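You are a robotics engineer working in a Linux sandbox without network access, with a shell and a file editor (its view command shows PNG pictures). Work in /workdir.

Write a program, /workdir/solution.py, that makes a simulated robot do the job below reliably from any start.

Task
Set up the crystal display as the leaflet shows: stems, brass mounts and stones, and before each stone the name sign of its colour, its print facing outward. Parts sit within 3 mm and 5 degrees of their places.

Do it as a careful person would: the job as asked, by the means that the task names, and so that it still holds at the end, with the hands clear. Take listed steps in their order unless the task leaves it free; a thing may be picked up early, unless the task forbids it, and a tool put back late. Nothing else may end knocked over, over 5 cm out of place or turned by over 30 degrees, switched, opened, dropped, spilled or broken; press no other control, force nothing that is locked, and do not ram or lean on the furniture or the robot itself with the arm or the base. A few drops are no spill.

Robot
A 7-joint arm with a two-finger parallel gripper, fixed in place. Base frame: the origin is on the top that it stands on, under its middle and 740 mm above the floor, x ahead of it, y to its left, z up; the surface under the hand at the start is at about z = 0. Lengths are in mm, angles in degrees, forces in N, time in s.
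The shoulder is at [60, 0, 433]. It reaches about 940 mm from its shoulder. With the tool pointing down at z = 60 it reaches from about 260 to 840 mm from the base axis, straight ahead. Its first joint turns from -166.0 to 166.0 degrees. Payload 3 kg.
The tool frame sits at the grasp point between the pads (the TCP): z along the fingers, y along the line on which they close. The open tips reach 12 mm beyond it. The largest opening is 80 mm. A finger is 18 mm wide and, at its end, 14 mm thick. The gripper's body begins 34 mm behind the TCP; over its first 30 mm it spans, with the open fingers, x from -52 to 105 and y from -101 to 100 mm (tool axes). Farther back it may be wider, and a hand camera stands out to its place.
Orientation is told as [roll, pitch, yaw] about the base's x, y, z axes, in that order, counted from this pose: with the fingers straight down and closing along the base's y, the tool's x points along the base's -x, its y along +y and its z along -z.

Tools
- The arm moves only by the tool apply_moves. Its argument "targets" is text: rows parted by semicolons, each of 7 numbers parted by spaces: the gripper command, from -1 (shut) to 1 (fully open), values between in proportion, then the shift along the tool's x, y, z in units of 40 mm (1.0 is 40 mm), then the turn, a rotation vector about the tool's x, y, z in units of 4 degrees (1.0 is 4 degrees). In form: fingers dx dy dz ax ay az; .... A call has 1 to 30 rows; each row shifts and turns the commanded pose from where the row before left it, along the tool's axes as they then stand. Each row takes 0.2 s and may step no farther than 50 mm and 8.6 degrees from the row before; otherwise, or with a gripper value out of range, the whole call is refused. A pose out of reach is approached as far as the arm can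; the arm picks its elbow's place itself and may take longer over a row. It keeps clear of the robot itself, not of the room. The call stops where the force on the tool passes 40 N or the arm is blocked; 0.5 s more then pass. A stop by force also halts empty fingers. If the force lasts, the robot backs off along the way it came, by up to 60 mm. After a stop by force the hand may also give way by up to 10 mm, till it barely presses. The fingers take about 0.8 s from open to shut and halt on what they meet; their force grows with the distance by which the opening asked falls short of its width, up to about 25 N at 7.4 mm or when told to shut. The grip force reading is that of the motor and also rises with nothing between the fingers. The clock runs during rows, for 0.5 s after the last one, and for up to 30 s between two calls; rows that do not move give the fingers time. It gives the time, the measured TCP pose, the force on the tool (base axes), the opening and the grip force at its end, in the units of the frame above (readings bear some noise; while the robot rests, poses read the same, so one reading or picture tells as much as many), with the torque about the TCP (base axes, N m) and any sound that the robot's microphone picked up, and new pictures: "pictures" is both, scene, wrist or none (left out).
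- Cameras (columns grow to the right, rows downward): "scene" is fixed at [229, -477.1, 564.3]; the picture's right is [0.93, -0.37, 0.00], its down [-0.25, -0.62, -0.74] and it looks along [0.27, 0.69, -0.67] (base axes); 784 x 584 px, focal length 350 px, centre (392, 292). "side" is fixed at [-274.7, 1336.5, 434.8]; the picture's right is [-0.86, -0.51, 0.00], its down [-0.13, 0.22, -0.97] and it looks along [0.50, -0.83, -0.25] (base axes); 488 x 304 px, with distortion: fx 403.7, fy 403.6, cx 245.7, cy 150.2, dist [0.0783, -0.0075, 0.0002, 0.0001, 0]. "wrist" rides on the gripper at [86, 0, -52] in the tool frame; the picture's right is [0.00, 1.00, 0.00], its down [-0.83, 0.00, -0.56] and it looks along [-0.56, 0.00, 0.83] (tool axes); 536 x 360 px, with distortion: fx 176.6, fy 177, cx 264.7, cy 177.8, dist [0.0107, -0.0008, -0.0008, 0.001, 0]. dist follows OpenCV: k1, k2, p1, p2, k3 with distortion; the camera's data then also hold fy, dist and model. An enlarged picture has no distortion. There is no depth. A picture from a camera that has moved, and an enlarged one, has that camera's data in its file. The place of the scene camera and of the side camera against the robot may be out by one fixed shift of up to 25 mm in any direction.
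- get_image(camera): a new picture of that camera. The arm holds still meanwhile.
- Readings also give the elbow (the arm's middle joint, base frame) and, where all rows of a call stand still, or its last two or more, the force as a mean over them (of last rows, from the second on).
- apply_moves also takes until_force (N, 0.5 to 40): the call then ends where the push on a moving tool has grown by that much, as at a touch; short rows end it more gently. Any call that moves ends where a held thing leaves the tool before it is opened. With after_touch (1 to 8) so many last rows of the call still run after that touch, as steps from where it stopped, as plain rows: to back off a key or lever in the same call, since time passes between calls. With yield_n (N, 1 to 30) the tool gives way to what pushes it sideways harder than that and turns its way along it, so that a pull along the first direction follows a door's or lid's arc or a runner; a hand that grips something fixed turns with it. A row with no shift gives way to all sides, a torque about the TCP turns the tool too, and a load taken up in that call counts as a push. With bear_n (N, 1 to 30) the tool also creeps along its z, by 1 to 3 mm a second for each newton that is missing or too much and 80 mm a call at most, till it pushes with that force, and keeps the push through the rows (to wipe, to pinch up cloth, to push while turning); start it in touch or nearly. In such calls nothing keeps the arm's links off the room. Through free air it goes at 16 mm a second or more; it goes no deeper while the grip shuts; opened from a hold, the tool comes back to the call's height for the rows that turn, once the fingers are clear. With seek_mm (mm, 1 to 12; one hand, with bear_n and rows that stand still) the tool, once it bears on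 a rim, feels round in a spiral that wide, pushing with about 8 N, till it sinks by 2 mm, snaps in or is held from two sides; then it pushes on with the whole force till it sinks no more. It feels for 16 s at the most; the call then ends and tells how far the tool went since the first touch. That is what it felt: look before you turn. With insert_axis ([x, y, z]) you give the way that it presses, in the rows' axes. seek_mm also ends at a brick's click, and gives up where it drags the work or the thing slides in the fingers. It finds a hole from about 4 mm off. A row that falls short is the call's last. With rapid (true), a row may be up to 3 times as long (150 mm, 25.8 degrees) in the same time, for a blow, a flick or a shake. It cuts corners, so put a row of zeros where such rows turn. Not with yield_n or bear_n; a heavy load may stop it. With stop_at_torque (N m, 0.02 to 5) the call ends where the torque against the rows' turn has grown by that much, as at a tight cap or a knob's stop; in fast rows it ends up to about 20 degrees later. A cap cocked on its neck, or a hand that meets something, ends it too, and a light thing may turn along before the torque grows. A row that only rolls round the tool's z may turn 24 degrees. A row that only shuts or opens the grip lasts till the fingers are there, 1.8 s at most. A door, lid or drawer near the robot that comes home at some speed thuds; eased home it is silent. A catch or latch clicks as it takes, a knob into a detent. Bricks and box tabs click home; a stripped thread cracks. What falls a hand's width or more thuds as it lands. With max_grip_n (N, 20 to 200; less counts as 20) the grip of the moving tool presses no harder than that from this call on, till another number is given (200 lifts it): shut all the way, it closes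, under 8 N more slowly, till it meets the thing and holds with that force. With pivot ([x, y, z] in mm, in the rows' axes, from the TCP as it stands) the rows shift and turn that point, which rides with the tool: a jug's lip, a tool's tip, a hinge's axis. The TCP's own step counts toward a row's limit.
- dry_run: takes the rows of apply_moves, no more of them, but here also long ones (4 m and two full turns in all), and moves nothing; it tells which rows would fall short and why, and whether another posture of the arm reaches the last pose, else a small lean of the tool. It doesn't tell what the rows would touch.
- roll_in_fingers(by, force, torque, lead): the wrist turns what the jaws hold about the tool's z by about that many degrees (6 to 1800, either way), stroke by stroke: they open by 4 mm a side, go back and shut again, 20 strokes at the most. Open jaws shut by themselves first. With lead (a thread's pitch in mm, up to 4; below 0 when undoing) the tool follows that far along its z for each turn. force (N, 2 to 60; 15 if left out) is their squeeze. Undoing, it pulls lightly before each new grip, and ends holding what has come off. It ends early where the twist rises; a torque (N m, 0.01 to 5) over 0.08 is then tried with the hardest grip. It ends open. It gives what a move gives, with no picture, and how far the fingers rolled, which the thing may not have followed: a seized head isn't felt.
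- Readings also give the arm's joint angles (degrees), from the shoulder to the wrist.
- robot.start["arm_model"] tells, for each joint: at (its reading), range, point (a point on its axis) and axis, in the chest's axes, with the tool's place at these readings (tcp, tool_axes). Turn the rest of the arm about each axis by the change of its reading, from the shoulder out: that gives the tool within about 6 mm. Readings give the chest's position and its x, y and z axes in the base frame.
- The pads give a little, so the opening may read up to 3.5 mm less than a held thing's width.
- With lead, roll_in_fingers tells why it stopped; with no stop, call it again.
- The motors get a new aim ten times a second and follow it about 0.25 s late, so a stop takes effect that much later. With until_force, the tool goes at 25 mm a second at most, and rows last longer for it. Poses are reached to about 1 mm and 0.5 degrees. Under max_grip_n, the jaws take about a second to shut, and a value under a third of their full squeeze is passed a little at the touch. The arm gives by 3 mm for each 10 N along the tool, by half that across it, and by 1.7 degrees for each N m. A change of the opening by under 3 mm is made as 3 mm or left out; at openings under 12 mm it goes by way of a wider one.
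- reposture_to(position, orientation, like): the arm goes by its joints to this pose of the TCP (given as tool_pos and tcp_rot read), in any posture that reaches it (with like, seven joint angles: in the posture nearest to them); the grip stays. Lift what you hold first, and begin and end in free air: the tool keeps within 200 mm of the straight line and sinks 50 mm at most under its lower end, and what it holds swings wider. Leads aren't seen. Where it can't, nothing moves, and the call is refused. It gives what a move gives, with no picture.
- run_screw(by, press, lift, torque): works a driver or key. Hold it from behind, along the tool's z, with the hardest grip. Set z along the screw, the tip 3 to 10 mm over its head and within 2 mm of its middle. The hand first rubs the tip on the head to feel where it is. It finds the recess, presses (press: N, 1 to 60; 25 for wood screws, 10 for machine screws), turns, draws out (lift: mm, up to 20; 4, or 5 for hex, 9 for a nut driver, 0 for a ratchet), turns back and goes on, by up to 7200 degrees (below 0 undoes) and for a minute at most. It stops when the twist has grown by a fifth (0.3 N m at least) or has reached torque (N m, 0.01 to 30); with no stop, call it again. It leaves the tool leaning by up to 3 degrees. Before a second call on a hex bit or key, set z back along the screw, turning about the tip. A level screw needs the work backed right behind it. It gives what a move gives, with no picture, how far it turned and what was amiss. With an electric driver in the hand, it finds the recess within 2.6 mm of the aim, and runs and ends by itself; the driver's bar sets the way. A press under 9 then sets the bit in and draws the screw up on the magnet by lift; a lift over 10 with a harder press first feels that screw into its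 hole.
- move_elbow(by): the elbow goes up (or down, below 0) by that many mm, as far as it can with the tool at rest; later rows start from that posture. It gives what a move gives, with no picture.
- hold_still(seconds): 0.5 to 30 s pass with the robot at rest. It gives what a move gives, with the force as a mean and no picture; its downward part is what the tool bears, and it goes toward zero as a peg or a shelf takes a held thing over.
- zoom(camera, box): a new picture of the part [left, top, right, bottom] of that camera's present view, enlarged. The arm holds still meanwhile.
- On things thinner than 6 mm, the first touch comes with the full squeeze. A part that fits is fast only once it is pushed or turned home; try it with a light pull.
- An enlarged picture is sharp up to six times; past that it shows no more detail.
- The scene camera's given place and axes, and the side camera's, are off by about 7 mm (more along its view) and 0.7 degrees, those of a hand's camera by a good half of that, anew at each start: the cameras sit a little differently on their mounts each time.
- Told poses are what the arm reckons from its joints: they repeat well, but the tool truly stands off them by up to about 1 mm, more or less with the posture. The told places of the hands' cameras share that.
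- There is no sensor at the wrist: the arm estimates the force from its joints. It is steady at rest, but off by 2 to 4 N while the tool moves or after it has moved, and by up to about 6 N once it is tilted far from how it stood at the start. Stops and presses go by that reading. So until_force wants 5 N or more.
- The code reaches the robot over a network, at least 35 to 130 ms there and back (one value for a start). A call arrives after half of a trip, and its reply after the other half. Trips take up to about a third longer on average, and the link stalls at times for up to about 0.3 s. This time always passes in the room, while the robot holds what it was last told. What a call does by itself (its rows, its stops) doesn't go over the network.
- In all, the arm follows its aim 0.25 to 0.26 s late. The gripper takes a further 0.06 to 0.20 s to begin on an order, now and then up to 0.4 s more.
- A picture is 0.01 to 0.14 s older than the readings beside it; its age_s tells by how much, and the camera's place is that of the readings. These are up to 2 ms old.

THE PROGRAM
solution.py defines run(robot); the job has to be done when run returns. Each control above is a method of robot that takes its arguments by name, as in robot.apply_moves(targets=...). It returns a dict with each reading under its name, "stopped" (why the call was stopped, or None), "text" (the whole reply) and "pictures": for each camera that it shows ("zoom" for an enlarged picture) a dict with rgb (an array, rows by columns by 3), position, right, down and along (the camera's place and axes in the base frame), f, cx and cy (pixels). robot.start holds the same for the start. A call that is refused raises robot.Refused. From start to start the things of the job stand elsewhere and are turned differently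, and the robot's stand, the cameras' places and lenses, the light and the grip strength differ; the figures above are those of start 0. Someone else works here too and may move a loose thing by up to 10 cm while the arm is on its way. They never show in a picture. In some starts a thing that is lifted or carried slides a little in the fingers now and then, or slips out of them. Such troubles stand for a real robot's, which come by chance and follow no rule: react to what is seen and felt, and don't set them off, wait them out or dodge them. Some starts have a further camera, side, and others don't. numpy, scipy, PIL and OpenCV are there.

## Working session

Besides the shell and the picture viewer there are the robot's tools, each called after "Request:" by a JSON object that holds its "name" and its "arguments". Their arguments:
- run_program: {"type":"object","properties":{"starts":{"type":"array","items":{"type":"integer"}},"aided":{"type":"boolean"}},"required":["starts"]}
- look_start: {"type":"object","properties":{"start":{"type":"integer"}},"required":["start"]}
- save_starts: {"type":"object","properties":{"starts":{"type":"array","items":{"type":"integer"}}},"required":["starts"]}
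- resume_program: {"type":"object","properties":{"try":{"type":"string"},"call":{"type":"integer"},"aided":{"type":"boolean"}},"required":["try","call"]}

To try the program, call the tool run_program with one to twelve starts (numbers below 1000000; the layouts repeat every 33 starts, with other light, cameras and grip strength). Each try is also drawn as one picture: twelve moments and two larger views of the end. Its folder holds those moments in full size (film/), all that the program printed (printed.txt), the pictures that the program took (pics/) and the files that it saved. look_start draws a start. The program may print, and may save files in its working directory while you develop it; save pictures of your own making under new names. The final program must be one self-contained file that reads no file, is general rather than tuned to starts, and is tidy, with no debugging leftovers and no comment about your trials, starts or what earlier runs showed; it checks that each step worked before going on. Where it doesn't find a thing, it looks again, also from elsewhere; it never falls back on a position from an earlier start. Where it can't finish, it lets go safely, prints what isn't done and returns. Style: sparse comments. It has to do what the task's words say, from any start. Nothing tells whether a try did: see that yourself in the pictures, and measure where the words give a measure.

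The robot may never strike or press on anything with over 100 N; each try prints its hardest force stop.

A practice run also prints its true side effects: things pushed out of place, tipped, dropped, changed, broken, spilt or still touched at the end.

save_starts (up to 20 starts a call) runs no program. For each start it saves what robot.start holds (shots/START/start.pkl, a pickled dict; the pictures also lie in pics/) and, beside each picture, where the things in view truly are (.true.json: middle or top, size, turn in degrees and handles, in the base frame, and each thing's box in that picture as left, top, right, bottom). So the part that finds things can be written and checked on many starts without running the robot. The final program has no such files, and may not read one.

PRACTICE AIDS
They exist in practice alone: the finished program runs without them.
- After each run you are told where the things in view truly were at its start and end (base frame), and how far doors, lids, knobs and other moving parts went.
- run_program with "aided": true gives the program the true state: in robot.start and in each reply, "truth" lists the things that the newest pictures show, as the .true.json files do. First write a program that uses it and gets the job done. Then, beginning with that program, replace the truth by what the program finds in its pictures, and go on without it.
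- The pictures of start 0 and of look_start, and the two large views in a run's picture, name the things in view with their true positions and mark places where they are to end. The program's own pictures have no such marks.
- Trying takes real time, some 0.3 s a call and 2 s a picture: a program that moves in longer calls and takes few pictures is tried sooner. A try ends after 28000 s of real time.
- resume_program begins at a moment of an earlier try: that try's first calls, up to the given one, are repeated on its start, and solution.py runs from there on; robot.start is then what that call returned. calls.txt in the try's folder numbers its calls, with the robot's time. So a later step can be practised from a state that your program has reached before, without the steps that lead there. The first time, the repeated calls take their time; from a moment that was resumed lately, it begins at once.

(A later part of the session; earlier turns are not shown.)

```bash
cd /workdir && cat src/80_build.py
```

```text
# ---------------------------------------------------------------- carrying parts

PADS = np.array([(x, 0, z) for x in (-8, -4, 0, 4, 8) for z in (-5, 3, 11)], float)
WEDGED = [pose(side * (25 - SIGN.depth / np.tan(np.radians(tilt))) * Y, turn(X, side * tilt)) @ pose(25 * side * Y)
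          for side in (1, -1) for tilt in (14, 27)]


def next_try(tried, spread):
    """The likeliest offset of a seat, given those at which the part did not go in."""
    spots = np.stack(np.meshgrid(*[np.linspace(-3, 3, 25)] * 2), -1).reshape(-1, 2)
    belief = np.exp(-0.5 * ((spots / spread) ** 2).sum(1))
    for spot in tried:
        belief *= 1 - 0.97 * np.exp(-(np.linalg.norm(spots - spot, axis=1) / 0.8) ** 6)
    return spots[belief.argmax()]


class Handler(Surveyor):
    """Takes parts up and sets them down."""

    def source(self, part):
        load, blocks = balls_of(part.shape, part.T), self.scene.blocks(part)
        lifts = np.arange(0, 40.0, 2)
        clear = hand_gaps([pose(z * Z) for z in lifts], load, blocks) > 1
        return Site(self.scene, part, part.T, max(lifts[clear.argmax()] + 6, 11), 7.0, avoid=self.failed)

    def target(self, part, holder, seat):
        T = holder.T @ seat if holder else seat
        depth = holder.shape.height - seat[2, 3] if holder else 0.0
        return Site(self.scene, part, T, depth + HOVER, 4.0, T[:3, 3] + depth * Z, self.failed)

    def plan(self, part, holder, seat):
        """The best transfer; if either end of a fallen part will do for its top, it is left with the better one."""
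        plans, either = [], (part.kind.name == 'stem' or part.unread) and lean_of(part.T) > 40
        for T in [part.T] + [part.T @ part.shape.over(X)] * bool(either):
            part.T = T
            plans.append((plan_transfer(self.source(part), self.target(part, holder, seat), self.arm.q), T))
        plan, part.T = min(plans, key=lambda p: p[0].cost if p[0] else np.inf)
        return plan

    def avoid(self, visit):
        """Makes a tool pose that did not work less welcome, or rules it out if the arm fell short of it."""
        self.failed.append((visit.at, np.inf if self.arm.short else 4.0))

    def locate(self, part, spread):
        view = self.arm.look(np.r_[part.points + spread, part.points - spread], 1.3)
        if part.holder:
            self.check_seat(part.root, view)
            found, overlap = self.measure(part, [view]), 0.0
        else:
            found = self.refit(part, [view], (spread, spread, spread))
            overlap = overlap_of(part.shape, found.T, [Backdrop(self.scene, view, part)])
        if found.score > FOUND or convincing(found.score, overlap):
            part.T = found.T
        elif found.seen > 0.3:
            raise Missing(part)

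    def grasp(self, part, plan):
        arm, visit, planned = self.arm, plan.take, part.T
        arm.open_to(plan.grip.width + 14)
        self.travel(visit.q_empty)
        view = arm.look()
        if any([self.miss(view), self.notice(view)]):
            raise Trouble('things have been moved')
        for T, spread, step in ((visit.empty[0], 6, 20), (visit.at, 3, 3.5)):
            self.locate(part, spread)
            goal = part.T @ inv(planned) @ T
            if part.kind.round and lean_of(planned) < 30:
                goal = shifted(T, apply(part.T - planned, plan.grip.spot))
            if not arm.slide(goal, step, until_force=10) and arm.miss(goal) > 2.5:
                self.avoid(visit)
                arm.slide(visit.empty[0])
                arm.slide(visit.empty[1])
                raise Missing(part) if not part.holder else Trouble('the hand met something at the %s' % part)
        arm.settle(goal, 0.6, 2)
        tips = apply(arm.T, frame(-9, 9, 0, 0, 12))[:, 2].min() - part.points[:, 2].min()
        if 0 < tips < 3.5 and lean_of(planned) > 30:
            arm.slide(shifted(arm.T, (0.2 - tips) * Z), step=1)
        arm.open_to(0)
        self.grip, held = plan.grip, inv(arm.T) @ part.T
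        if not self.gripping():
            self.avoid(visit)
            self.let_go(visit)
            raise Missing(part) if not part.holder else Trouble('the fingers missed the %s' % part)
        return self.squared(held, plan.held)

    @staticmethod
    def squared(held, planned):
        """The pads centre a part between them and turn it to their faces."""
        spin = rotvec(held[:3, :3] @ planned[:3, :3].T)
        if abs(spin).max() > 8:
            spin = np.zeros(3)
        return pose([held[0, 3], planned[1, 3], held[2, 3]], turn(Y, spin[1]) @ planned[:3, :3])

    def let_go(self, visit):
        arm = self.arm
        self.part = None
        arm.open_to(max(arm.opening, self.grip.width) + 8)
        offset = arm.T[:3, 3] - visit.at[:3, 3]
        for T in visit.empty:
            arm.slide(pose(T[:3, 3] + offset, arm.T[:3, :3]))

    def take(self, part, plan):
        arm, visit = self.arm, plan.take
        self.held = self.taken = self.grasp(part, plan)
        self.meant = plan.held
        offset = arm.T[:3, 3] - visit.at[:3, 3]
        for T in visit.loaded:
            arm.slide(pose(T[:3, 3] + offset, arm.T[:3, :3]), step=10, until_force=25)
            if not self.gripping():
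                arm.open_to(0)
            if arm.opening < min(3.0, self.grip.width / 2):
                self.avoid(visit)
                arm.slide(shifted(visit.loaded[-1], offset), until_force=15)
                if not part.holder:
                    raise Missing(part)
                self.locate(part, 3)
                raise Trouble('the %s stayed behind' % part)
        part.holder = part.seat = None
        self.part = part

    def hold_in(self, views):
        """Measures how the part lies in the fingers; tells whether it seems to have slid or swung."""
        shape, tool = self.part.shape, self.arm.T
        for view in views:
            view.carry(tool @ inv(view.tool))
        down = unit(np.cross(np.cross(tool[:3, 1], -Z), tool[:3, 1]))
        pads = pose(tool[:3, 3], np.stack([np.cross(tool[:3, 1], down), tool[:3, 1], down], 1))

        def refined(T):
            return fit(shape, T, views, ways_in(tool, T, range(6)), (2, 1, 2, 1, 2, 2), (),
                       (0.5, 0.4, 0.6, 0.4, 0.7, 1), True)

        def merit(found):
            pinched = min(b.moved(found.T).distance(apply(tool, PADS)).min() for b in shape.blocks) < 0
            return (found.score - 0.2) * np.sqrt(found.length) * pinched

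        best = kept = refined(tool @ self.taken)
        starts = [(4, 0), (13, 0), (22, 0), (31, 0), (3, 10), (3, -10), (4, 22), (4, -22), (16, 15), (16, -15)]
        for sag, swing in starts[:1 if kept.score > 0.72 else None]:
            T = pads @ pose(sag * Z, turn(Y, swing)) @ inv(pads) @ tool @ self.taken
            aside = 1 + sag / 15 + 3 * bool(swing)
            found = refined(fit(shape, T, views, ways_in(pads, T, [0, 1, 2, 4]), (aside, 0.7, 5.5, 7), (),
                                (aside / 7, 0.4, 3, 3), True).T)
            if found.score > kept.score + 0.1 and merit(found) > merit(best):
                best = found
        self.held, self.part.T = inv(tool) @ best.T, best.T
        return best is not kept

    def looks_aside(self):
        """Pictures of the held part against two other backgrounds."""
        arm, start, views = self.arm, self.arm.T, []
        blocks = self.scene.blocks(self.part) + self.scene.room
        for side, rise in ((1, 0.4), (-1, 1.6)):
            way = moved(start, np.outer(np.arange(0, 13, 2), side * start[:3, 1] + rise * Z))
            gap = free_gaps(way, self.balls(), blocks)
            arm.slide(way[(np.minimum.accumulate(gap) >= min(gap[0], 3)).sum() - 1], until_force=8)
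            self.check_grip()
            views.append(arm.look(np.r_[self.part.points, apply(arm.T @ self.taken, self.part.shape.points)], 1.5))
            arm.slide(start, until_force=8)
        return views

    def gauge(self, mouth):
        """Measures a held sign that is seen edge-on, after a touch beside its slot; tells whether it has swung."""
        arm, blocks = self.arm, self.scene.blocks(self.part, *self.scene.things[1:])
        sides = moved(mouth, np.outer((8, -8), unit(mouth[:3, 1] * [1, 1, 0])))
        beside = sides[free_gaps(sides, self.balls(), blocks).argmax()]
        touched = self.dab(shifted(beside, HOVER * Z), mouth[2, 3] - 12) is not None and arm.stopped
        sag = (arm.T - mouth)[2, 3] if touched else 0.0
        arm.slide(shifted(arm.T, 14 * Z), step=5)
        views = self.looks_aside() + [arm.look(apply(arm.T @ self.held, SIGN.shape.points) - sag * Z, 1.6)]
        for view in views:
            view.carry(arm.T @ inv(view.tool))
        T = fit_corners(arm.T @ self.held, views, arm.T[:3, 3], sag)
        self.part.T = fit(SIGN.shape, T, views, FREE[:4], (1, 1, 1, 1), (), (0.4, 0.5, 0.3, 0.3), True).T
        self.held = self.taken = inv(arm.T) @ self.part.T
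        return lean_of(self.part.T) > 3.5

    def check_seat(self, holder, view):
        """Measures where the holder stands, which may lean in its own seat."""
        root = holder.root
        found = fit(root.shape, root.T, [view], FREE[[0, 1, 2, 5]], (3, 3, 2, 1), self.scene.blocks(root))
        if found.score < FOUND and found.seen > 0.12:
            self.find_again(root)
            raise Trouble('the base or a rack has been moved')
        root.T = found.T
        if holder is not root:
            found = self.measure(holder, [view])
            if found.score < FOUND - 0.1 and found.seen > 0.3:
                raise Missing(holder)
            holder.T = found.T

    def measure(self, part, views):
        """The fit of a seated part; from one view it is taken to be upright unless it clearly leans."""
        shape, home, single = part.shape, part.home, len(views) == 1
        blocks = self.scene.blocks(part, *[p for p in self.scene.parts if p.holder is part and p is self.part])
        level = fit(shape, home, views, FREE[:3], (2, 2, 1), blocks, (0.6, 0.6, 0.2))
        if single and level.score > 0.62:
            return level
        if part.kind is SIGN:
            play = 8 if part.holder is self.scene.base else 14
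            found = fit(shape, home, views, FREE[[0, 1, 2, 4]], (play / 12, 1.2, 0.6, play), blocks, (0.3, 0.5, 0.2, 4))
        else:
            foot = pose(home[:3, 3] * [1, 1, 0] + 22 * Z)
            T = fit(shape, home, views, ways_in(foot, home, [3, 4]), (5, 5), blocks).T
            found = fit(shape, T, views, FREE, (2, 2, 2, 4, 4, 4), blocks, (1, 1, 1, 2, 2, 2))
            ray = views[0].eye - apply(found.T, shape.middle)
            sunk = max(0.0, apply(home - found.T, shape.middle)[2]) * single
            found = found._replace(T=shifted(found.T, sunk * ray / ray[2]))
        return found if found.score > level.score + (0.12 if single else -0.05 * (part.kind is SIGN)) else level

    def line_up(self, holder, seat, doubt):
        """Brings the part to just over its seat."""
        arm, part, asides = self.arm, self.part, []
        for _ in range(4):
            site = self.target(part, holder, seat)
            visit = site.visit(self.grip, self.held, arm.q)
            if not visit and abs(apply(self.held - self.meant, part.shape.points)).max() < 2.5:
                visit = site.visit(self.grip, self.meant, arm.q)
            if not visit:
                raise Trouble('the %s sits too awkwardly in the fingers' % part)
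            self.travel(visit.q_loaded)
            for last in (False, True):
                view = arm.look(np.r_[apply(arm.T @ self.held, part.shape.points), site.seat + ring(35, 0, 8),
                                      [site.seat * [1, 1, 0] + BASE_TOP * Z]])
                if not self.grip.edge_on and ((doubt and not asides) or self.hold_in(asides + [view])):
                    asides = self.looks_aside()
                    if self.hold_in(asides):
                        self.taken = self.held
                        if holder:
                            break
                if holder:
                    self.check_seat(holder, view)
                if last or not holder:
                    return visit
                goal = shifted(site.T @ upright(0, 0, 0, visit.turn) @ inv(self.held),
                               site.rise * Z + self.target(part, holder, seat).seat - site.seat)
                arm.slide(goal, step=10, until_force=8)
                self.check_grip()
        raise Trouble('the %s keeps sliding in the fingers' % part)

    def dab(self, aim, floor):
        """Lowers the part from a pose till it meets something or the tool is down at the floor."""
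        arm = self.arm
        if not arm.slide(aim, step=6, until_force=8) and arm.miss(aim) > 3:
            return None
        arm.settle(aim)
        start = arm.T
        arm.slide(shifted(start, (floor - start[2, 3]) * Z), step=0.6, until_force=6)
        self.check_grip()
        return start

    def feel_in(self, mouth, home, tries):
        """Dabs the part down around where its seat should be, till it goes home."""
        arm, tried, rim = self.arm, [], mouth[2, 3]
        across = unit(np.cross(Z, mouth[:3, 1]))
        axes = np.stack([across, np.cross(Z, across)])
        if self.grip.perches and self.dab(shifted(mouth, 5 * across + 3 * Z), rim - 4) is not None:
            rim = arm.T[2, 3] + 0.3
            arm.slide(shifted(arm.T, 2.5 * Z), step=2.5)
        for _ in range(tries):
            aim = shifted(mouth, next_try(tried, (1.1, 0.7)) @ axes + (rim + 2 - mouth[2, 3]) * Z)
            start = self.dab(aim, rim - 3.5)
            if start is None or (arm.short and rim - arm.T[2, 3] < 2.5):
                break
            tried.append(axes @ (start - mouth)[:3, 3])
            if rim - arm.T[2, 3] > 1.6:
                rim = max(rim - 1.2, arm.T[2, 3] + 1)
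                if self.push_home(home):
                    return home[2, 3] - arm.T[2, 3] < 4.5
            arm.slide(shifted(arm.T, max(rim + 2 - arm.T[2, 3], 2) * Z), step=2.5)
        return False

    def aims(self, holder, seat, visit):
        """The tool's poses with the part at the mouth of its seat and home in it."""
        home = (holder.home @ seat if holder else seat) @ upright(0, 0, 0, visit.turn) @ inv(self.held)
        return shifted(home, self.target(self.part, holder, seat).seat - (home @ self.held)[:3, 3]), home

    def put(self, holder, seat):
        arm, part = self.arm, self.part
        part.trials += 1
        for tries in (3, 4, 7) if self.grip.edge_on else (6, 14):
            for _ in range(3):
                visit = self.line_up(holder, seat, tries > 6)
                if not (holder and self.grip.edge_on and self.gauge(self.aims(holder, seat, visit)[0])):
                    break
            mouth, home = self.aims(holder, seat, visit)
            if not holder:
                arm.slide(shifted(home, 10 * Z), step=6, until_force=8)
                arm.slide(shifted(home, -20 * Z), step=1.5, until_force=6)
                break
            if self.feel_in(mouth, home, tries):
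                break
            self.avoid(visit)
            arm.slide(shifted(mouth, HOVER * Z), step=6)
        else:
            raise Trouble('the %s does not go in' % part)
        self.check_grip()
        arm.slide(shifted(arm.T, 0.5 * Z))
        part.holder, part.seat, part.local, part.trials = holder, seat if holder else None, seat, 0
        self.let_go(visit)
        if lean_of(seat) > 30:
            self.forget(part)
        elif not holder:
            self.locate(part, 8)
        else:
            self.confirm(part, [arm.look(part.points, 1.6)])

    def push_home(self, home):
        """Lowers the part in its seat; tells whether it went down without jamming."""
        arm, drop, start = self.arm, self.grip.drop, self.arm.T
        floor = home[2, 3] + (2 if drop else -6)
        for force in (7, 15):
            arm.slide(shifted(arm.T, (floor - arm.T[2, 3]) * Z), step=0.6, until_force=force)
            off = (home - arm.T)[:3, 3]
            jammed = arm.stopped and -off[2] > 2.5 + drop * self.grip.perches
            if jammed and arm.miss(start) < 2:
                break
            if np.hypot(*off[:2]) > 1.5:
                arm.slide(shifted(arm.T, off * [1, 1, 0] * (1 - 0.8 / np.hypot(*off[:2])) + 0.5 * Z), step=1.5)
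            if not jammed:
                return True
        return False

    def sits(self, part, views):
        """Whether the views show a part in its seat, rather than askew or riding high; None if they don't show it."""
        shape, blocks = part.shape, self.scene.blocks(part)
        proof = found = self.measure(part, views)
        if part.kind is SIGN:
            views = [v for v in views if abs(unit(part.middle - v.eye) @ part.T[:3, 0]) > 0.22] or views
        if part.kind.name != 'stone':
            low = fit(shape, found.T, views, FREE[:3], (2, 2, 1), blocks, (0.6, 0.6, 0.2), True)
            proof = low if part.kind is SIGN else found
            starts = [pose(6 * Z)] + WEDGED * bool(part.kind is SIGN and low.score < FOUND)
            high = max((fit(shape, part.home @ T, views, FREE[:5], (2, 2, 4, 12, 6), blocks, (0.6, 1, 3, 8, 3), True)
                        for T in starts), key=lambda f: f.score)
            raised = apply(high.T - part.home, shape.middle)[2] > 1.8
            if raised and high.score > max(low.score + 0.06, FOUND) and high.seen > 0.3:
                part.T = high.T
                return False
        if proof.score < FOUND or proof.seen < 0.3:
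            return None
        part.T = found.T
        off = apply(found.T - part.home, shape.middle)
        play = 3.8 if len(views) > 1 and abs(off[2]) < 1.2 else 2.4
        return part.kind is SIGN or (np.linalg.norm(off) < play and lean_of(found.T) < 3.5)

    def view_again(self, parts, views):
        """Adds a slanting view of some seated parts, unlike the others, which are brought into line with it."""
        root, before = parts[0].root, parts[0].root.T
        pts = np.concatenate([np.r_[p.points, p.middle * [1, 1, 0] + ring(50, root.shape.height, 8)] for p in parts])
        fronts = [side * p.T[:3, 0] for p in parts if p.kind is SIGN for side in (-1, 1)[:2 - p.unread]]
        aslant = facing(*fronts) if fronts else lambda sight: 6 * shortfall(angle(sight, -Z), 40)
        novel = unlike([pts.mean(0) - v.eye for v in views])
        view = self.see(pts, 240, lambda sight: aslant(sight) + novel(sight))
        self.check_seat(root, view)
        for other in views:
            other.carry(root.T @ inv(before))
        views.append(view)

    def confirm(self, part, views):
        """Makes sure of a seated part, with further views if need be; a sign seen edge-on looks like its slot."""
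        colour, verdict = part.colour, None
        for more in range(4):
            if more:
                self.view_again([part], views)
            if len(views) > (part.kind is SIGN):
                verdict = self.sits(part, views[-3:])
            if verdict and more and part.kind is SIGN:
                self.read_sign(part, views[-1:])
                verdict = np.trace(part.T[:3, :3].T @ part.home[:3, :3]) > 0 and part.colour == colour
                if part.unread and (more == 1 or not verdict):
                    continue
                if not verdict:
                    break
            if verdict:
                return
        if verdict is None:
            raise Missing(part)
        part.seat = part.local
        raise Askew(part)

    def straighten(self, sign):
        """Stands a sign upright that leans in its slot."""
        gain = 1.2
        for allowed in (1.2, 1.5, 1.7, 1.9, 1.9, 1.9):
            sway = sign.sway
            plan = np.linalg.norm(sway) > allowed and plan_righting(self.scene, sign, gain, self.arm.q, self.rng)
            if plan:
                self.stroke(sign, *plan)
                self.confirm(sign, [])
                gain = 0.4 * gain if sign.sway @ sway < 0 else min(1.6 * gain, 1.2)

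    def nudge(self, visit, shift, force):
        """Moves a gripped part sideways in its seat and lets go; tells how far the hand went."""
        arm, start = self.arm, self.arm.T
        for share in (0.5, 1):
            arm.slide(shifted(start, share * shift), step=0.7, until_force=force)
        arm.settle(shifted(start, shift), 0.5, 2)
        went = (arm.T - start)[:3, 3] * [1, 1, 0]
        self.let_go(visit)
        return went

    def centre(self, stone):
        """Takes up the play if it has left a stone to one side of its place."""
        for allowed in (1.9, 2.3):
            here = self.source(stone)
            plan = np.linalg.norm(stone.offset) > allowed and plan_transfer(here, here, self.arm.q)
            if plan:
                held = self.grasp(stone, plan)
                stone.T = self.arm.T @ held
                self.nudge(plan.take, -0.8 * stone.offset, 8)
                self.confirm(stone, [self.arm.look(stone.points, 1.6)])

    def drag(self, handle, shift):
        """Pulls the base or the sign rack along by a sign that stands in it."""
        holder, plan = handle.holder, self.plan_drag(handle, shift)
        if not plan:
            raise Trouble('found no way to move the base or a rack')
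        self.grasp(handle, plan)
        went = self.nudge(plan.leave, shift, 35)
        holder.T, holder.drift = shifted(holder.T, went), holder.drift + went
        self.see_rack(holder, 45, lambda: along(-Z, 50))

    def stroke(self, part, q, poses):
        """Sets the shut fingers at a part and moves it along."""
        arm, (_, first, last, end) = self.arm, poses
        arm.open_to(0)
        self.travel(q)
        if arm.slide(shifted(first, 12 * Z), until_force=8):
            arm.settle(shifted(first, 12 * Z), 0.5, 3)
            arm.slide(shifted(first, -5 * pressed(part) * Z), step=1.5, until_force=6)
        if arm.miss(first) < 6:
            begin = arm.T
            arm.slide(shifted(begin, -1.8 * pressed(part) * Z), step=1)
            goal = shifted(arm.T, (last - first + begin - arm.T)[:3, 3] * [1, 1, 0])
            if arm.slide(goal, step=4, until_force=12) and part.holder:
                arm.settle(goal, 0.4, 3)
            part.T = shifted(part.T, (arm.T - begin)[:3, 3])
        arm.slide(shifted(arm.T, 4 * Z), step=2)
        arm.slide(shifted(arm.T, (end - last)[:3, 3] - 4 * Z))

    def push(self, part, far=False):
        """Moves a loose part that can't be gripped toward the open; tells whether there was a way."""
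        plan = plan_push(self.scene, part, self.arm.q, self.rng, far)
        if plan:
            self.stroke(part, *plan)
            self.forget(part)
        return bool(plan)

    def plan_drag(self, handle, shift):
        source = self.source(handle)
        with self.scene.supposing({handle.holder: shifted(handle.holder.T, shift)}):
            return plan_transfer(source, self.source(handle), self.arm.q)
```

```bash
cd /workdir && cat src/90_run.py src/60_arm.py
```

```text
# ---------------------------------------------------------------- the job

class Place:
    """A seat of the display, with the part that belongs into it."""

    def __init__(self, kind, colour, seat, below=None):
        self.kind, self.colour, self.seat, self.below = kind, colour, seat, below
        self.part = None


def places_of(design):
    """Signs, stems, mounts and stones; within each step the order leaves the hand most room."""
    signs = [Place(SIGN, colour, pose((SLOT_X, y, BASE_TOP - SIGN.depth))) for (colour, _), y in zip(design, PLACES)]
    stems = [Place(STEMS[n], None, pose((HOLE_X, y, BASE_TOP - STEMS[n].depth))) for (_, n), y in zip(design, PLACES)]
    mounts = [Place(MOUNT, None, pose((0, 0, p.kind.shape.height - MOUNT.depth)), p) for p in stems]
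    stones = [Place(STONES[c], c, pose((0, 0, MOUNT.shape.height - STONES[c].depth)), p)
              for (c, _), p in zip(design, mounts)]
    rising = np.argsort([n for _, n in design], kind='stable')
    return ([signs[k] for k in (2, 0, 4, 1, 3)] + [stems[k] for k in rising[::-1]]
            + [mounts[k] for k in rising] + [stones[k] for k in rising])


class Builder(Handler):
    """Builds the display, clearing the way and mending mishaps as it goes."""

    places = ()

    def holder(self, place):
        return place.below.part if place.below else self.scene.base

    def spare(self, kind, colour):
        used = [p.part for p in self.places]
        return [p for p in self.scene.parts if p.kind is kind and p.colour == colour and p not in used]

    def clearings(self, part):
        """Two roomy spots on the mat within easy reach."""
        pts = mat_grid(self.scene.table, 0, 25.0, 70).reshape(-1, 3)
        room, spots = roominess(self.scene, part, pts), []
        for k in np.argsort(0.04 * np.linalg.norm(pts - part.middle, axis=1) - room)[:300]:
            if len(spots) < 2 and room[k] > 45 and all(np.linalg.norm(pts[k] - s) > 120 for s in spots):
                spots.append(pts[k])
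        return spots

    def parking(self, part):
        """Holders and seats where a part can be stood up in between, the roomiest first."""
        scene = self.scene
        rack, seats = {'sign': (scene.sign_rack, SIGN_SEATS), 'stem': (scene.stem_rack, STEM_SEATS)}.get(
            part.kind.name, (None, None))
        if not rack:
            return [(None, upright(*s, yaw)) for s in self.clearings(part) for yaw in (0, 25)]
        others = [b for p in scene.parts for b in p.blocks]
        seats = [s for s in seats if min(b.distance(apply(rack.T @ s, 28 * Z)) for b in others) > 12]
        seats.sort(key=lambda s: abs(np.linalg.norm((rack.T @ s)[:2, 3]) - 480))
        return [(rack, s @ upright(0, 0, 0, t)) for s in seats for t in (0, 180)[:1 + (rack is scene.sign_rack)]]

    def bedding(self, part, leans):
        """Poses a little over the clearings in which a part can be let go to lie there."""
        beds = []
        for R, spot, yaw in itertools.product(leans, self.clearings(part), self.rng.permutation(every(45))):
            T = upright(*spot, yaw) @ pose(R=R) @ pose(-part.shape.middle)
            beds.append((None, shifted(T, (14 - apply(T, part.shape.points)[:, 2].min()) * Z)))
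        return beds

    def move(self, part, plan, holder, seat):
        self.take(part, plan)
        self.vacate(part)
        self.put(holder, seat)
        return True

    def vacate(self, part):
        for place in self.places:
            if place.part and place.part.rests_on(part):
                place.part = None

    def park(self, part, options, onward=None):
        """Sets a part down at the first option that it can be taken to and where the onward test holds."""
        for holder, seat in options:
            plan = self.plan(part, holder, seat)
            with self.scene.supposing({part: (holder, seat)}):
                good = plan and (not onward or onward())
            if good:
                return self.move(part, plan, holder, seat)
        return False

    def rescue(self, part, onward):
        """Stands up a part that has fallen, or else brings it to where that is easier."""
        beds = self.bedding(part, [part.T[:3, :3] if lean_of(part.T) < 125 else turn(Y, 95)])
        return (self.park(part, self.parking(part), onward) or self.park(part, self.parking(part))
                or self.park(part, beds[:8], onward) or self.park(part, beds)
                or (not part.holder and self.push(part)))

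    def dig_out(self, part, onward=None):
        """Parks a part, or else the nearest one that may be in the way; seated ones only if that would free it."""
        if self.park(part, self.parking(part), onward):
            return True
        parts = self.scene.parts
        near = [p for p in parts if np.linalg.norm(p.middle - part.middle) < 140 and not part.rests_on(p)]
        near.sort(key=lambda p: np.linalg.norm(p.middle - part.middle) + 100 * bool(p.holder))
        spots = self.parking(part)[:2]
        with self.scene.supposing({p: shifted(p.T, -500 * Z) for p in near}):
            helps = part.fallen and any(self.plan(part, *spot) for spot in spots)
        near = [p for p in near if (helps or not p.holder) and not any(q.holder is p for q in parts)]
        return any(self.park(p, self.parking(p)) for p in near) or (not part.holder and self.push(part, far=True))

    def make_room(self):
        """Moves those loose parts beforehand that signs and stems would shut in."""
        scene = self.scene
        for part in [p for p in scene.parts if not p.holder and scene.base.blocks[0].distance(p.middle) < 110]:
            for _ in range(3):
                with scene.supposing(self.furnished()):
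                    spots = self.parking(part)[:2]
                    free = any(plan and plan.cost < 7.5 for plan in (self.plan(part, *s) for s in spots))
                if free or part not in scene.parts or not self.attempt(self.dig_out, part):
                    break

    def furnished(self):
        """Signs and stems as they will stand in the base."""
        moves = {}
        for place in self.places:
            spare = [p for p in self.spare(place.kind, place.colour) if p not in moves]
            if spare and not place.below and not place.part:
                moves[spare[0]] = self.scene.base, place.seat
        return moves

    def shift_for(self, holder, works):
        """A sign to pull at and a small shift of its holder after which the test holds."""
        scene = self.scene
        handles = sorted((p for p in scene.parts if p.holder is holder and p.kind is SIGN),
                         key=lambda p: np.linalg.norm(p.local[:2, 3]))
        others = [b for t in scene.things + scene.parts if t.root is not holder for b in t.blocks] + STAND[1:2]
        rim = balls_of(holder.shape, holder.T)
        away = unit((holder.middle - SHOULDER) * [1, 1, 0])
        for length, heading in itertools.product((30, 42), (0, 30, -30, 60, -60, 90, -90, 120, -120, 150, -150, 180)):
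            shift = length * turn(Z, heading) @ away - holder.drift
            if hand_gaps([pose(shift * part) for part in (0.5, 1)], rim, others).min() > 5:
                with scene.supposing({holder: shifted(holder.T, shift)}):
                    good = works()
                handle = good and next((h for h in handles if self.plan_drag(h, shift)), None)
                if handle:
                    return handle, shift
        return None, None

    def reach_sign(self, part, place):
        """Makes way for a sign that can't go straight into its slot."""
        scene = self.scene

        def direct():
            return self.plan(part, scene.base, place.seat)

        if self.park(part, self.parking(part), direct):
            return True
        for holder in (scene.sign_rack, scene.base):
            handle, shift = self.shift_for(holder, direct)
            if handle:
                self.drag(handle, shift)
                return True
        return self.dig_out(part, direct)

    def fill(self, place):
        """One move toward filling a place; tells whether any could be made."""
        holder, part = self.holder(place), self.part
        if not part:
            return self.fetch(place, holder)
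        if part.kind is not place.kind or part.colour != place.colour or part.trials > 1:
            return self.set_down()
        self.put(holder, place.seat)
        place.part = part
        if part.kind.name == 'stone':
            self.centre(part)
        return True

    def fetch(self, place, holder):
        """Takes up a part for a place, a fallen one first, or else makes way for that."""
        def direct():
            return self.plan(part, holder, place.seat)

        parts = self.spare(place.kind, place.colour)
        if not parts:
            return self.search(place.kind, place.colour)
        parts.sort(key=lambda p: (p.holder is not holder, not p.fallen, p.root is self.scene.base,
                                  np.linalg.norm(p.middle - holder.middle)))
        for part in parts:
            plan = direct()
            if plan:
                self.take(part, plan)
                return True
            if part.fallen and self.rescue(part, direct):
                return True
        for part in parts:
            if self.reach_sign(part, place) if part.kind is SIGN and not part.fallen else self.dig_out(part, direct):
                return True
        return False

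    def set_down(self):
        """Frees the hand: stands the part up somewhere or, failing that, lays it on the mat."""
        part = self.part
        part.T = self.arm.T @ self.held
        leans = [turn(Y, tilt) @ DOWN @ self.held[:3, :3] for tilt in (0, -25, 25, -45, 45)]
        leans.sort(key=lambda R: abs(lean_of(R) - 90))
        for holder, seat in self.parking(part) * (part.trials < 3) + self.bedding(part, leans):
            if self.target(part, holder, seat).visit(self.grip, self.held, self.arm.q):
                self.put(holder, seat)
                return True
        return False

    def attempt(self, action, *args):
        """Runs a step; after a mishap it corrects the scene and tells that another try is worth it."""
        going = True
        try:
            going = action(*args)
        except Trouble as trouble:
            print('Trouble:', trouble)
            if isinstance(trouble, Mishap):
                self.vacate(trouble.part)
            if isinstance(trouble, Missing):
                self.forget(trouble.part)
        self.recover()
        return going

    def complete(self, places):
        """Fills the places of one step, coming back to those that did not work at first."""
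        for _ in range(3):
            for place in places:
                for _ in range(12):
                    if place.part or not self.holder(place) or not self.attempt(self.fill, place):
                        break

    def build(self):
        self.places = places_of(self.take_stock())
        signs, *steps = [self.places[k:k + len(PLACES)] for k in range(0, len(self.places), len(PLACES))]
        self.make_room()
        signs.sort(key=self.urgency)
        for again in range(3):
            self.complete(signs)
            if not again:
                self.attempt(self.inspect)
                self.complete(signs)
            for places in steps:
                self.complete(places)
            self.attempt(self.inspect)
            if all(place.part for place in self.places):
                return

    def urgency(self, place):
        """Signs go first if they are shut in or are best gripped by their ends; the middle one leads."""
        plans = [self.plan(p, self.scene.base, place.seat) for p in self.spare(SIGN, place.colour)]
        if not any(plans):
            return 1
        return 2 * (plans[0].grip.width < 20 and place.seat[1, 3] != 0)

    def inspect(self):
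        """Checks every sign and the top of every column, and sets them straight."""
        tops = [p.part for p in self.places if p.part and not any(q.below is p and q.part for q in self.places)]
        for y in (-90, 0, 90):
            near, views = [p for p in tops if abs((inv(self.scene.base.T) @ p.T)[1, 3] - y) < 50], []
            for _ in range(2 if near else 0):
                self.view_again(near, views)
            for part in near:
                self.attempt(self.confirm, part, list(views))
        for place in self.places:
            if place.part and place.kind.name in ('sign', 'stone'):
                self.attempt(self.straighten if place.kind is SIGN else self.centre, place.part)

    def finish(self):
        if self.part:
            self.attempt(self.set_down)
        self.arm.slide(shifted(self.arm.T, max(0, 320 - self.arm.T[2, 3]) * Z), until_force=10)
        for place in self.places:
            if not place.part:
                print('Not done:', Thing(place.kind.shape, place.seat, place.kind, place.colour))


def run(robot):
    builder = Builder(robot)
    try:
        builder.build()
    except Trouble as trouble:
        print('Not done:', trouble)
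    builder.finish()


# ---------------------------------------------------------------- driving the arm

FINEST = 0.19


class Arm:
    """The robot's controls in terms of poses, with its latest readings."""

    def __init__(self, robot):
        self.robot = robot
        self.grip = 1.0
        self.error = np.eye(4)
        self.read(robot.start)

    def read(self, reply):
        self.reply = reply
        R = Rotation.from_euler('xyz', reply['tcp_rot'], degrees=True).as_matrix() @ DOWN
        self.T = pose(reply['tool_pos'], R)
        self.q = np.array(reply['joint angles'], float)
        self.opening = float(reply['gripper_width'])
        self.force = np.array(reply['ft_force'], float)
        self.stopped = reply['stopped']
        self.short = 'out of reach' in reply.get('text', '')

    def rows(self, start, goal, step, rest=0):
        shift, spin = goal[:3, 3] - start[:3, 3], rotvec(start[:3, :3].T @ goal[:3, :3])
        count = int(np.clip(np.ceil(max(np.linalg.norm(shift) / step, np.linalg.norm(spin) / 6)), 1, 30 - rest))
        rows = [np.r_[self.grip, (start[:3, :3] @ turn(spin, k / count)).T @ shift / count / 40, spin / count / 4]
                for k in range(count)]
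        rows += [np.r_[self.grip, np.zeros(6)]] * rest
        return ';'.join(' '.join('%.5f' % v for v in row) for row in rows)

    def miss(self, goal):
        return np.linalg.norm(goal[:3, 3] - self.T[:3, 3])

    def slide(self, goal, step=20.0, rest=0, **options):
        """Moves the tool in a straight line; tells whether it went unhindered."""
        self.read(self.robot.apply_moves(targets=self.rows(self.T, goal, step, rest), **options))
        return not self.stopped and self.miss(goal) < 3

    def settle(self, goal, within=0.35, tries=5):
        """Corrects the small sideways miss that a move leaves."""
        for _ in range(tries):
            miss = (goal - self.T)[:3, 3]
            if np.hypot(*miss[:2]) < within:
                return
            self.slide(pose(self.T[:3, 3] + miss * [0.7, 0.7, 0.5], goal[:3, :3]))

    def open_to(self, width):
        self.grip = float(np.clip(width / 40 - 1, -1, 1))
        self.slide(self.T, rest=2)

    def hop(self, q):
        T = tool_pose(q)
        angles = Rotation.from_matrix(T[:3, :3] @ DOWN.T).as_euler('xyz', degrees=True)
        try:
            self.read(self.robot.reposture_to(position=T[:3, 3].tolist(), orientation=angles.tolist(),
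                                              like=q.tolist()))
        except self.robot.Refused:
            for step in np.linspace(self.q, q, int(abs(q - self.q).max() / 8) + 2)[1:]:
                if not self.slide(tool_pose(step)):
                    return False
        return not self.stopped and self.miss(T) < 6

    def look(self, around=None, border=1.15):
        """A wrist picture, enlarged to the given points if there are any."""
        if around is None:
            picture = self.robot.get_image(camera='wrist')['pictures']['wrist']
        else:
            lens = self.robot.start['pictures']['wrist']
            size = np.array(lens['rgb'].shape[1::-1], float)
            c = apply(inv(self.T @ CAMERA @ self.error), around)
            uv = np.clip(c[:, :2] / np.maximum(c[:, 2:], 1) * lens['f'] + [lens['cx'], lens['cy']], 0, size)
            least = max(1 / 6, FINEST * lens['f'] / np.linalg.norm(c, axis=1).min())
            half = size / 2 * min(max((np.ptp(uv, axis=0) * border / size).max(), least), 0.99)
            middle = np.clip((uv.min(0) + uv.max(0)) / 2, half, size - half)
            frame_box = np.r_[middle - half, middle + half].round(1).tolist()
            picture = self.robot.zoom(camera='wrist', box=frame_box)['pictures']['zoom']
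        return View(picture, self.T, self.opening).mount(self.error)
```

```bash
cd /workdir && cat src/40_fit.py; grep -n "def offset" -A6 src/47_scene.py; grep -n "def home" -A6 src/47_scene.py; for d in runs/036_start*; do echo $d $(tail -1 $d/calls.txt | cut -c1-60); done
```

```text
# ---------------------------------------------------------------- fitting shapes to edges

FREE = np.eye(6)


class Edges:
    """The visible edges of a shape in one view."""

    def __init__(self, shape, T, view, blocks=()):
        eye = apply(inv(T), view.eye)
        spacing = max(shape.radius / 40, 4 * np.linalg.norm(eye - shape.middle) / view.focal[0])
        own, way, weight = shape.outline(eye, spacing)
        pts = apply(T, own)
        keep = view.sees(pts, blocks) & (pts[:, 2] > -5)
        self.view, self.own, self.weight, pts = view, own[keep], weight[keep], pts[keep]
        self.whole = weight.sum()
        self.uv = view.project(pts)
        self.along = unit(view.project(apply(T, self.own + 0.05 * way[keep])) - self.uv)
        self.normal = self.along[:, ::-1] * [1, -1]
        slope = np.stack([((view.project(pts + 0.05 * T[:3, k]) - self.uv) * self.normal).sum(1) / 0.05
                          for k in range(3)], 1)
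        self.jacobian = np.c_[slope, np.radians(np.cross(self.own, slope))]

    def contrast(self, step, count):
        """Edge strength across each edge point, at steps from -count to count."""
        across = np.arange(-count - 1, count + 2)[:, None] * step * self.normal[:, None] + self.uv[:, None]
        colour = sum(self.view.sample(across + t * self.along[:, None]) for t in (-1.5, 0, 1.5)) / 3
        level = ndimage.uniform_filter1d(np.linalg.norm(colour, axis=-1), 11, mode='nearest')
        return np.linalg.norm(colour[:, 2:] - colour[:, :-2], axis=-1) / (level[:, 1:-1] + 40)

    def offsets(self, reach):
        """Offset in pixels to the best edge within reach, and its strength from 0 to 1."""
        count = int(np.ceil(reach)) + 1
        g = self.contrast(1.0, count)
        mid = g[:, 1:-1]
        peaks = np.where((mid >= g[:, :-2]) & (mid > g[:, 2:]), strength(mid), 0)
        k = (peaks * np.exp(-0.5 * (np.arange(1 - count, count) / reach) ** 2)).argmax(1)
        i = np.arange(len(g))
        a, b, c = g[i, k], g[i, k + 1], g[i, k + 2]
        return k + 1 - count + np.clip(0.5 * (a - c) / np.minimum(a - 2 * b + c, -1e-6), -0.5, 0.5), peaks[i, k]


def strength(contrast):
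    return contrast ** 2 / (contrast ** 2 + 0.07 ** 2)


class Fit(NamedTuple):
    T: np.ndarray
    score: float
    seen: float
    length: float = 0.0


def edges_in(shape, T, views, blocks, lengthwise):
    edges = [e for e in (Edges(shape, T, v, blocks) for v in views) if len(e.uv) > 3]
    for e in edges if lengthwise else ():
        telling = abs(e.jacobian[:, 2]) + 0.01
        e.weight = e.weight * (0.5 + 0.5 * telling / np.average(telling, weights=e.weight))
    return edges


def search(edges, ways, spread, rng):
    """The step within the spread that lays the most edge points on edges."""
    tables, slopes = [], []
    for e in edges:
        J = e.jacobian @ ways.T
        step = max(1.0, np.linalg.norm(J * spread, axis=1).max() * 1.3 / 24)
        table = ndimage.gaussian_filter1d(strength(e.contrast(step, 24)), 0.7)
        tables.append((table - 0.5 * table.mean(1, keepdims=True)) * e.weight[:, None])
        slopes.append(J / step)
    every = max(1, sum(map(len, tables)) // 350)
    table, J = np.concatenate(tables)[::every], np.concatenate(slopes)[::every]
    table = table / np.concatenate([e.weight for e in edges])[::every].sum()
    steps = np.r_[np.zeros((1, len(spread))), rng.uniform(-1, 1, (400 * len(spread), len(spread)))]
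    for k in range(5):
        at = np.clip(np.rint(steps * spread @ J.T).astype(int) + 24, 0, 48)
        score = table[np.arange(len(table)), at].sum(1) - 0.02 * (steps ** 2).mean(1)
        best = steps[np.argsort(-score)[:max(3, 24 >> k)]]
        near = np.repeat(best, 360 // len(best), 0)
        steps = np.r_[best, np.clip(near + rng.normal(0, 0.2 * 0.55 ** k, near.shape), -1.1, 1.1)]
    return best[0] * spread


def fit(shape, T, views, ways, spread, blocks=(), trust=None, lengthwise=False):
    """Moves a shape along the given twists, by up to about the spread, onto the edges in the views.

    With lengthwise, the few edges that tell where it is along its own axis count as much as the rest."""
    ways, spread = np.array(ways, float), np.array(spread, float)
    stiff = 1 / np.array(spread if trust is None else trust, float) ** 2
    rng, total = np.random.default_rng(0), np.zeros(len(spread))
    for scale in (1, 0.3, 0.1):
        edges = edges_in(shape, T, views, blocks, lengthwise)
        if not edges or max(abs(e.jacobian @ ways.T * spread * scale).max() for e in edges) < 2.5:
            break
        step = search(edges, ways, spread * scale, rng)
        T, total = T @ twist(step @ ways), total + step
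    for reach in (3.0, 2.0, 1.5, 1.5):
        edges = edges_in(shape, T, views, blocks, lengthwise)
        if not edges:
            return Fit(T, 0.0, 0.0)
        J = np.concatenate([e.jacobian for e in edges]) @ ways.T
        weight = np.concatenate([e.weight for e in edges])
        off, sure = np.concatenate([e.offsets(reach) for e in edges], 1)
        step = np.zeros(len(spread))
        for _ in range(3):
            w = weight / weight.mean() * sure / (1 + ((off - J @ step) / (0.4 * reach)) ** 2) / 4
            step = np.linalg.solve(J.T * w @ J + np.diag(stiff), J.T * w @ off - stiff * total)
        T, total = T @ twist(step @ ways), total + step
    score = weight @ (sure * np.exp(-0.5 * ((off - J @ step) / 1.2) ** 2)) / weight.sum()
    return Fit(T, score, weight.sum() / np.mean([e.whole for e in edges]), weight.sum())


def fit_corners(T, views, pivot, sag):
    """Slides and swings a sign that is seen edge-on, till its corners lie on edges that all the views show.

    Its lowest point is known to hang lower than the pose says, by about the sag."""
    plane, marks = apply(T, np.mgrid[0:1, -70:70:0.2, -50:70:0.2].T[:, :, 0]), []
    for view in views:
        image = cv2.blur(view.smooth, (7, 1))
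        step = np.roll(image, 1, 0) - np.roll(image, -1, 0)
        short = np.linalg.norm([step, 1.5 * (step - cv2.blur(step, (31, 1)))], axis=3).min(0)
        edge = strength(1.6 * short / (np.linalg.norm(cv2.blur(image, (1, 11)), axis=2) + 40))
        marks.append(view.sample(view.project(plane), ndimage.gaussian_filter1d(edge, 1.2, 0)))
    along, up, swing = np.mgrid[-12:12.1:0.25, -1.5:1.6:0.25, -32:32.1].reshape(3, -1, 1)
    eye, pivot = (apply(inv(T), p) @ [0, 1, 1j] for p in (views[0].eye, pivot))
    spin = np.exp(1j * np.radians(swing))
    swung = pivot - pivot * spin
    foot = swung.real + along + 1j * (25 * abs(spin.imag) - sag + up)
    eye, slid = (eye - foot) / spin, foot - swung
    sides = np.clip(np.c_[-eye.imag, eye.real - 25, eye.imag - 34, -25 - eye.real] / 14, 0, 1) ** 3
    both, either = (f(sides, np.roll(sides, 1, 1)) for f in (np.minimum, np.maximum))
    cells = 5 * (foot + spin * [-24.8 + 0.2j, 24.8 + 0.2j, 24.8 + 33.8j, -24.8 + 33.8j] + 70 + 50j)
    marked = ndimage.map_coordinates(np.min(marks, 0), [cells.imag, cells.real], order=0)
    score = (np.where(both > 0, both, either > 0) * (marked - 0.3)).sum(1, keepdims=True)
    doubt = 0.045 * np.log(1 + along ** 2 + swing ** 2) + 0.06 * (up ** 2 + np.maximum(slid.imag, 0) ** 2)
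    k = (score - doubt).argmax()
    return T @ pose([0, foot[k, 0].real, foot[k, 0].imag], turn(X, swing[k, 0]))


def calibrate(views, poses, error, blocks):
    """The camera's error on its mount and the base's pose, from views in which the base was fitted."""
    terms = []
    for view, T in zip(views, poses):
        e = Edges(BASE, T, view, blocks)
        off, sure = e.offsets(1.5)
        terms.append((e, e.uv + off[:, None] * e.normal, np.sqrt(sure * e.weight / e.weight.mean())))
    start = upright(*poses[0][:2, 3], 0, yaw_of(poses[0]))

    def residuals(v):
        out = [v[:3] / 6, v[3:6] / 0.8, v[9:] / 0.4]
        for (e, uv, w), slack in zip(terms, v[9:].reshape(-1, 3)):
            pts = apply(start @ upright(*v[6:8], 0, v[8]), e.own) + slack
            miss = ((e.view.mount(twist(v[:6])).project(pts) - uv) * e.normal).sum(1)
            out.append(0.4 * w * np.arctan(miss))
        return np.concatenate(out)

    v = np.r_[error[:3, 3], rotvec(error[:3, :3]), np.zeros(3), np.ravel([T[:3, 3] - start[:3, 3] for T in poses])]
    v = optimize.least_squares(residuals, v, method='lm', max_nfev=3000).x
    return twist(v[:6]), start @ upright(*v[6:8], 0, v[8])
28:    def offset(self):
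29-        """How far its middle is."""
30-        return apply(self.T - self.home, self.shape.middle) * [1, 1, 0]
31-
32-    @property
33-    def fallen(self):
34-        return lean_of(self.T) > 30 or (not self.holder and (self.T[2, 3] > 5 or self.kind.name in ('sign', 'stem')))
18:    def home(self):
19-        """The pose if it and all under it sit true in their seats."""
20-        return self.holder.home @ self.seat if self.holder else self.local
21-
22-    @property
23-    def sway(self):
24-        """How far the top of a seated part is to the side of where it should be."""
runs/036_start174 846 1276.5 s get_image
runs/036_start175 696 1074.4 s get_image
runs/036_start176 853 1227.8 s get_image
runs/036_start177 825 1160.8 s get_image
runs/036_start178 727 1139.2 s get_image
runs/036_start179 771 1108.1 s get_image
runs/036_start180 720 1082.2 s get_image
runs/036_start181 758 1120.0 s get_image
runs/036_start182 832 1234.4 s get_image
runs/036_start183 733 1148.1 s get_image
runs/036_start184 803 1204.8 s get_image
runs/036_start199 733 1142.8 s get_image
```

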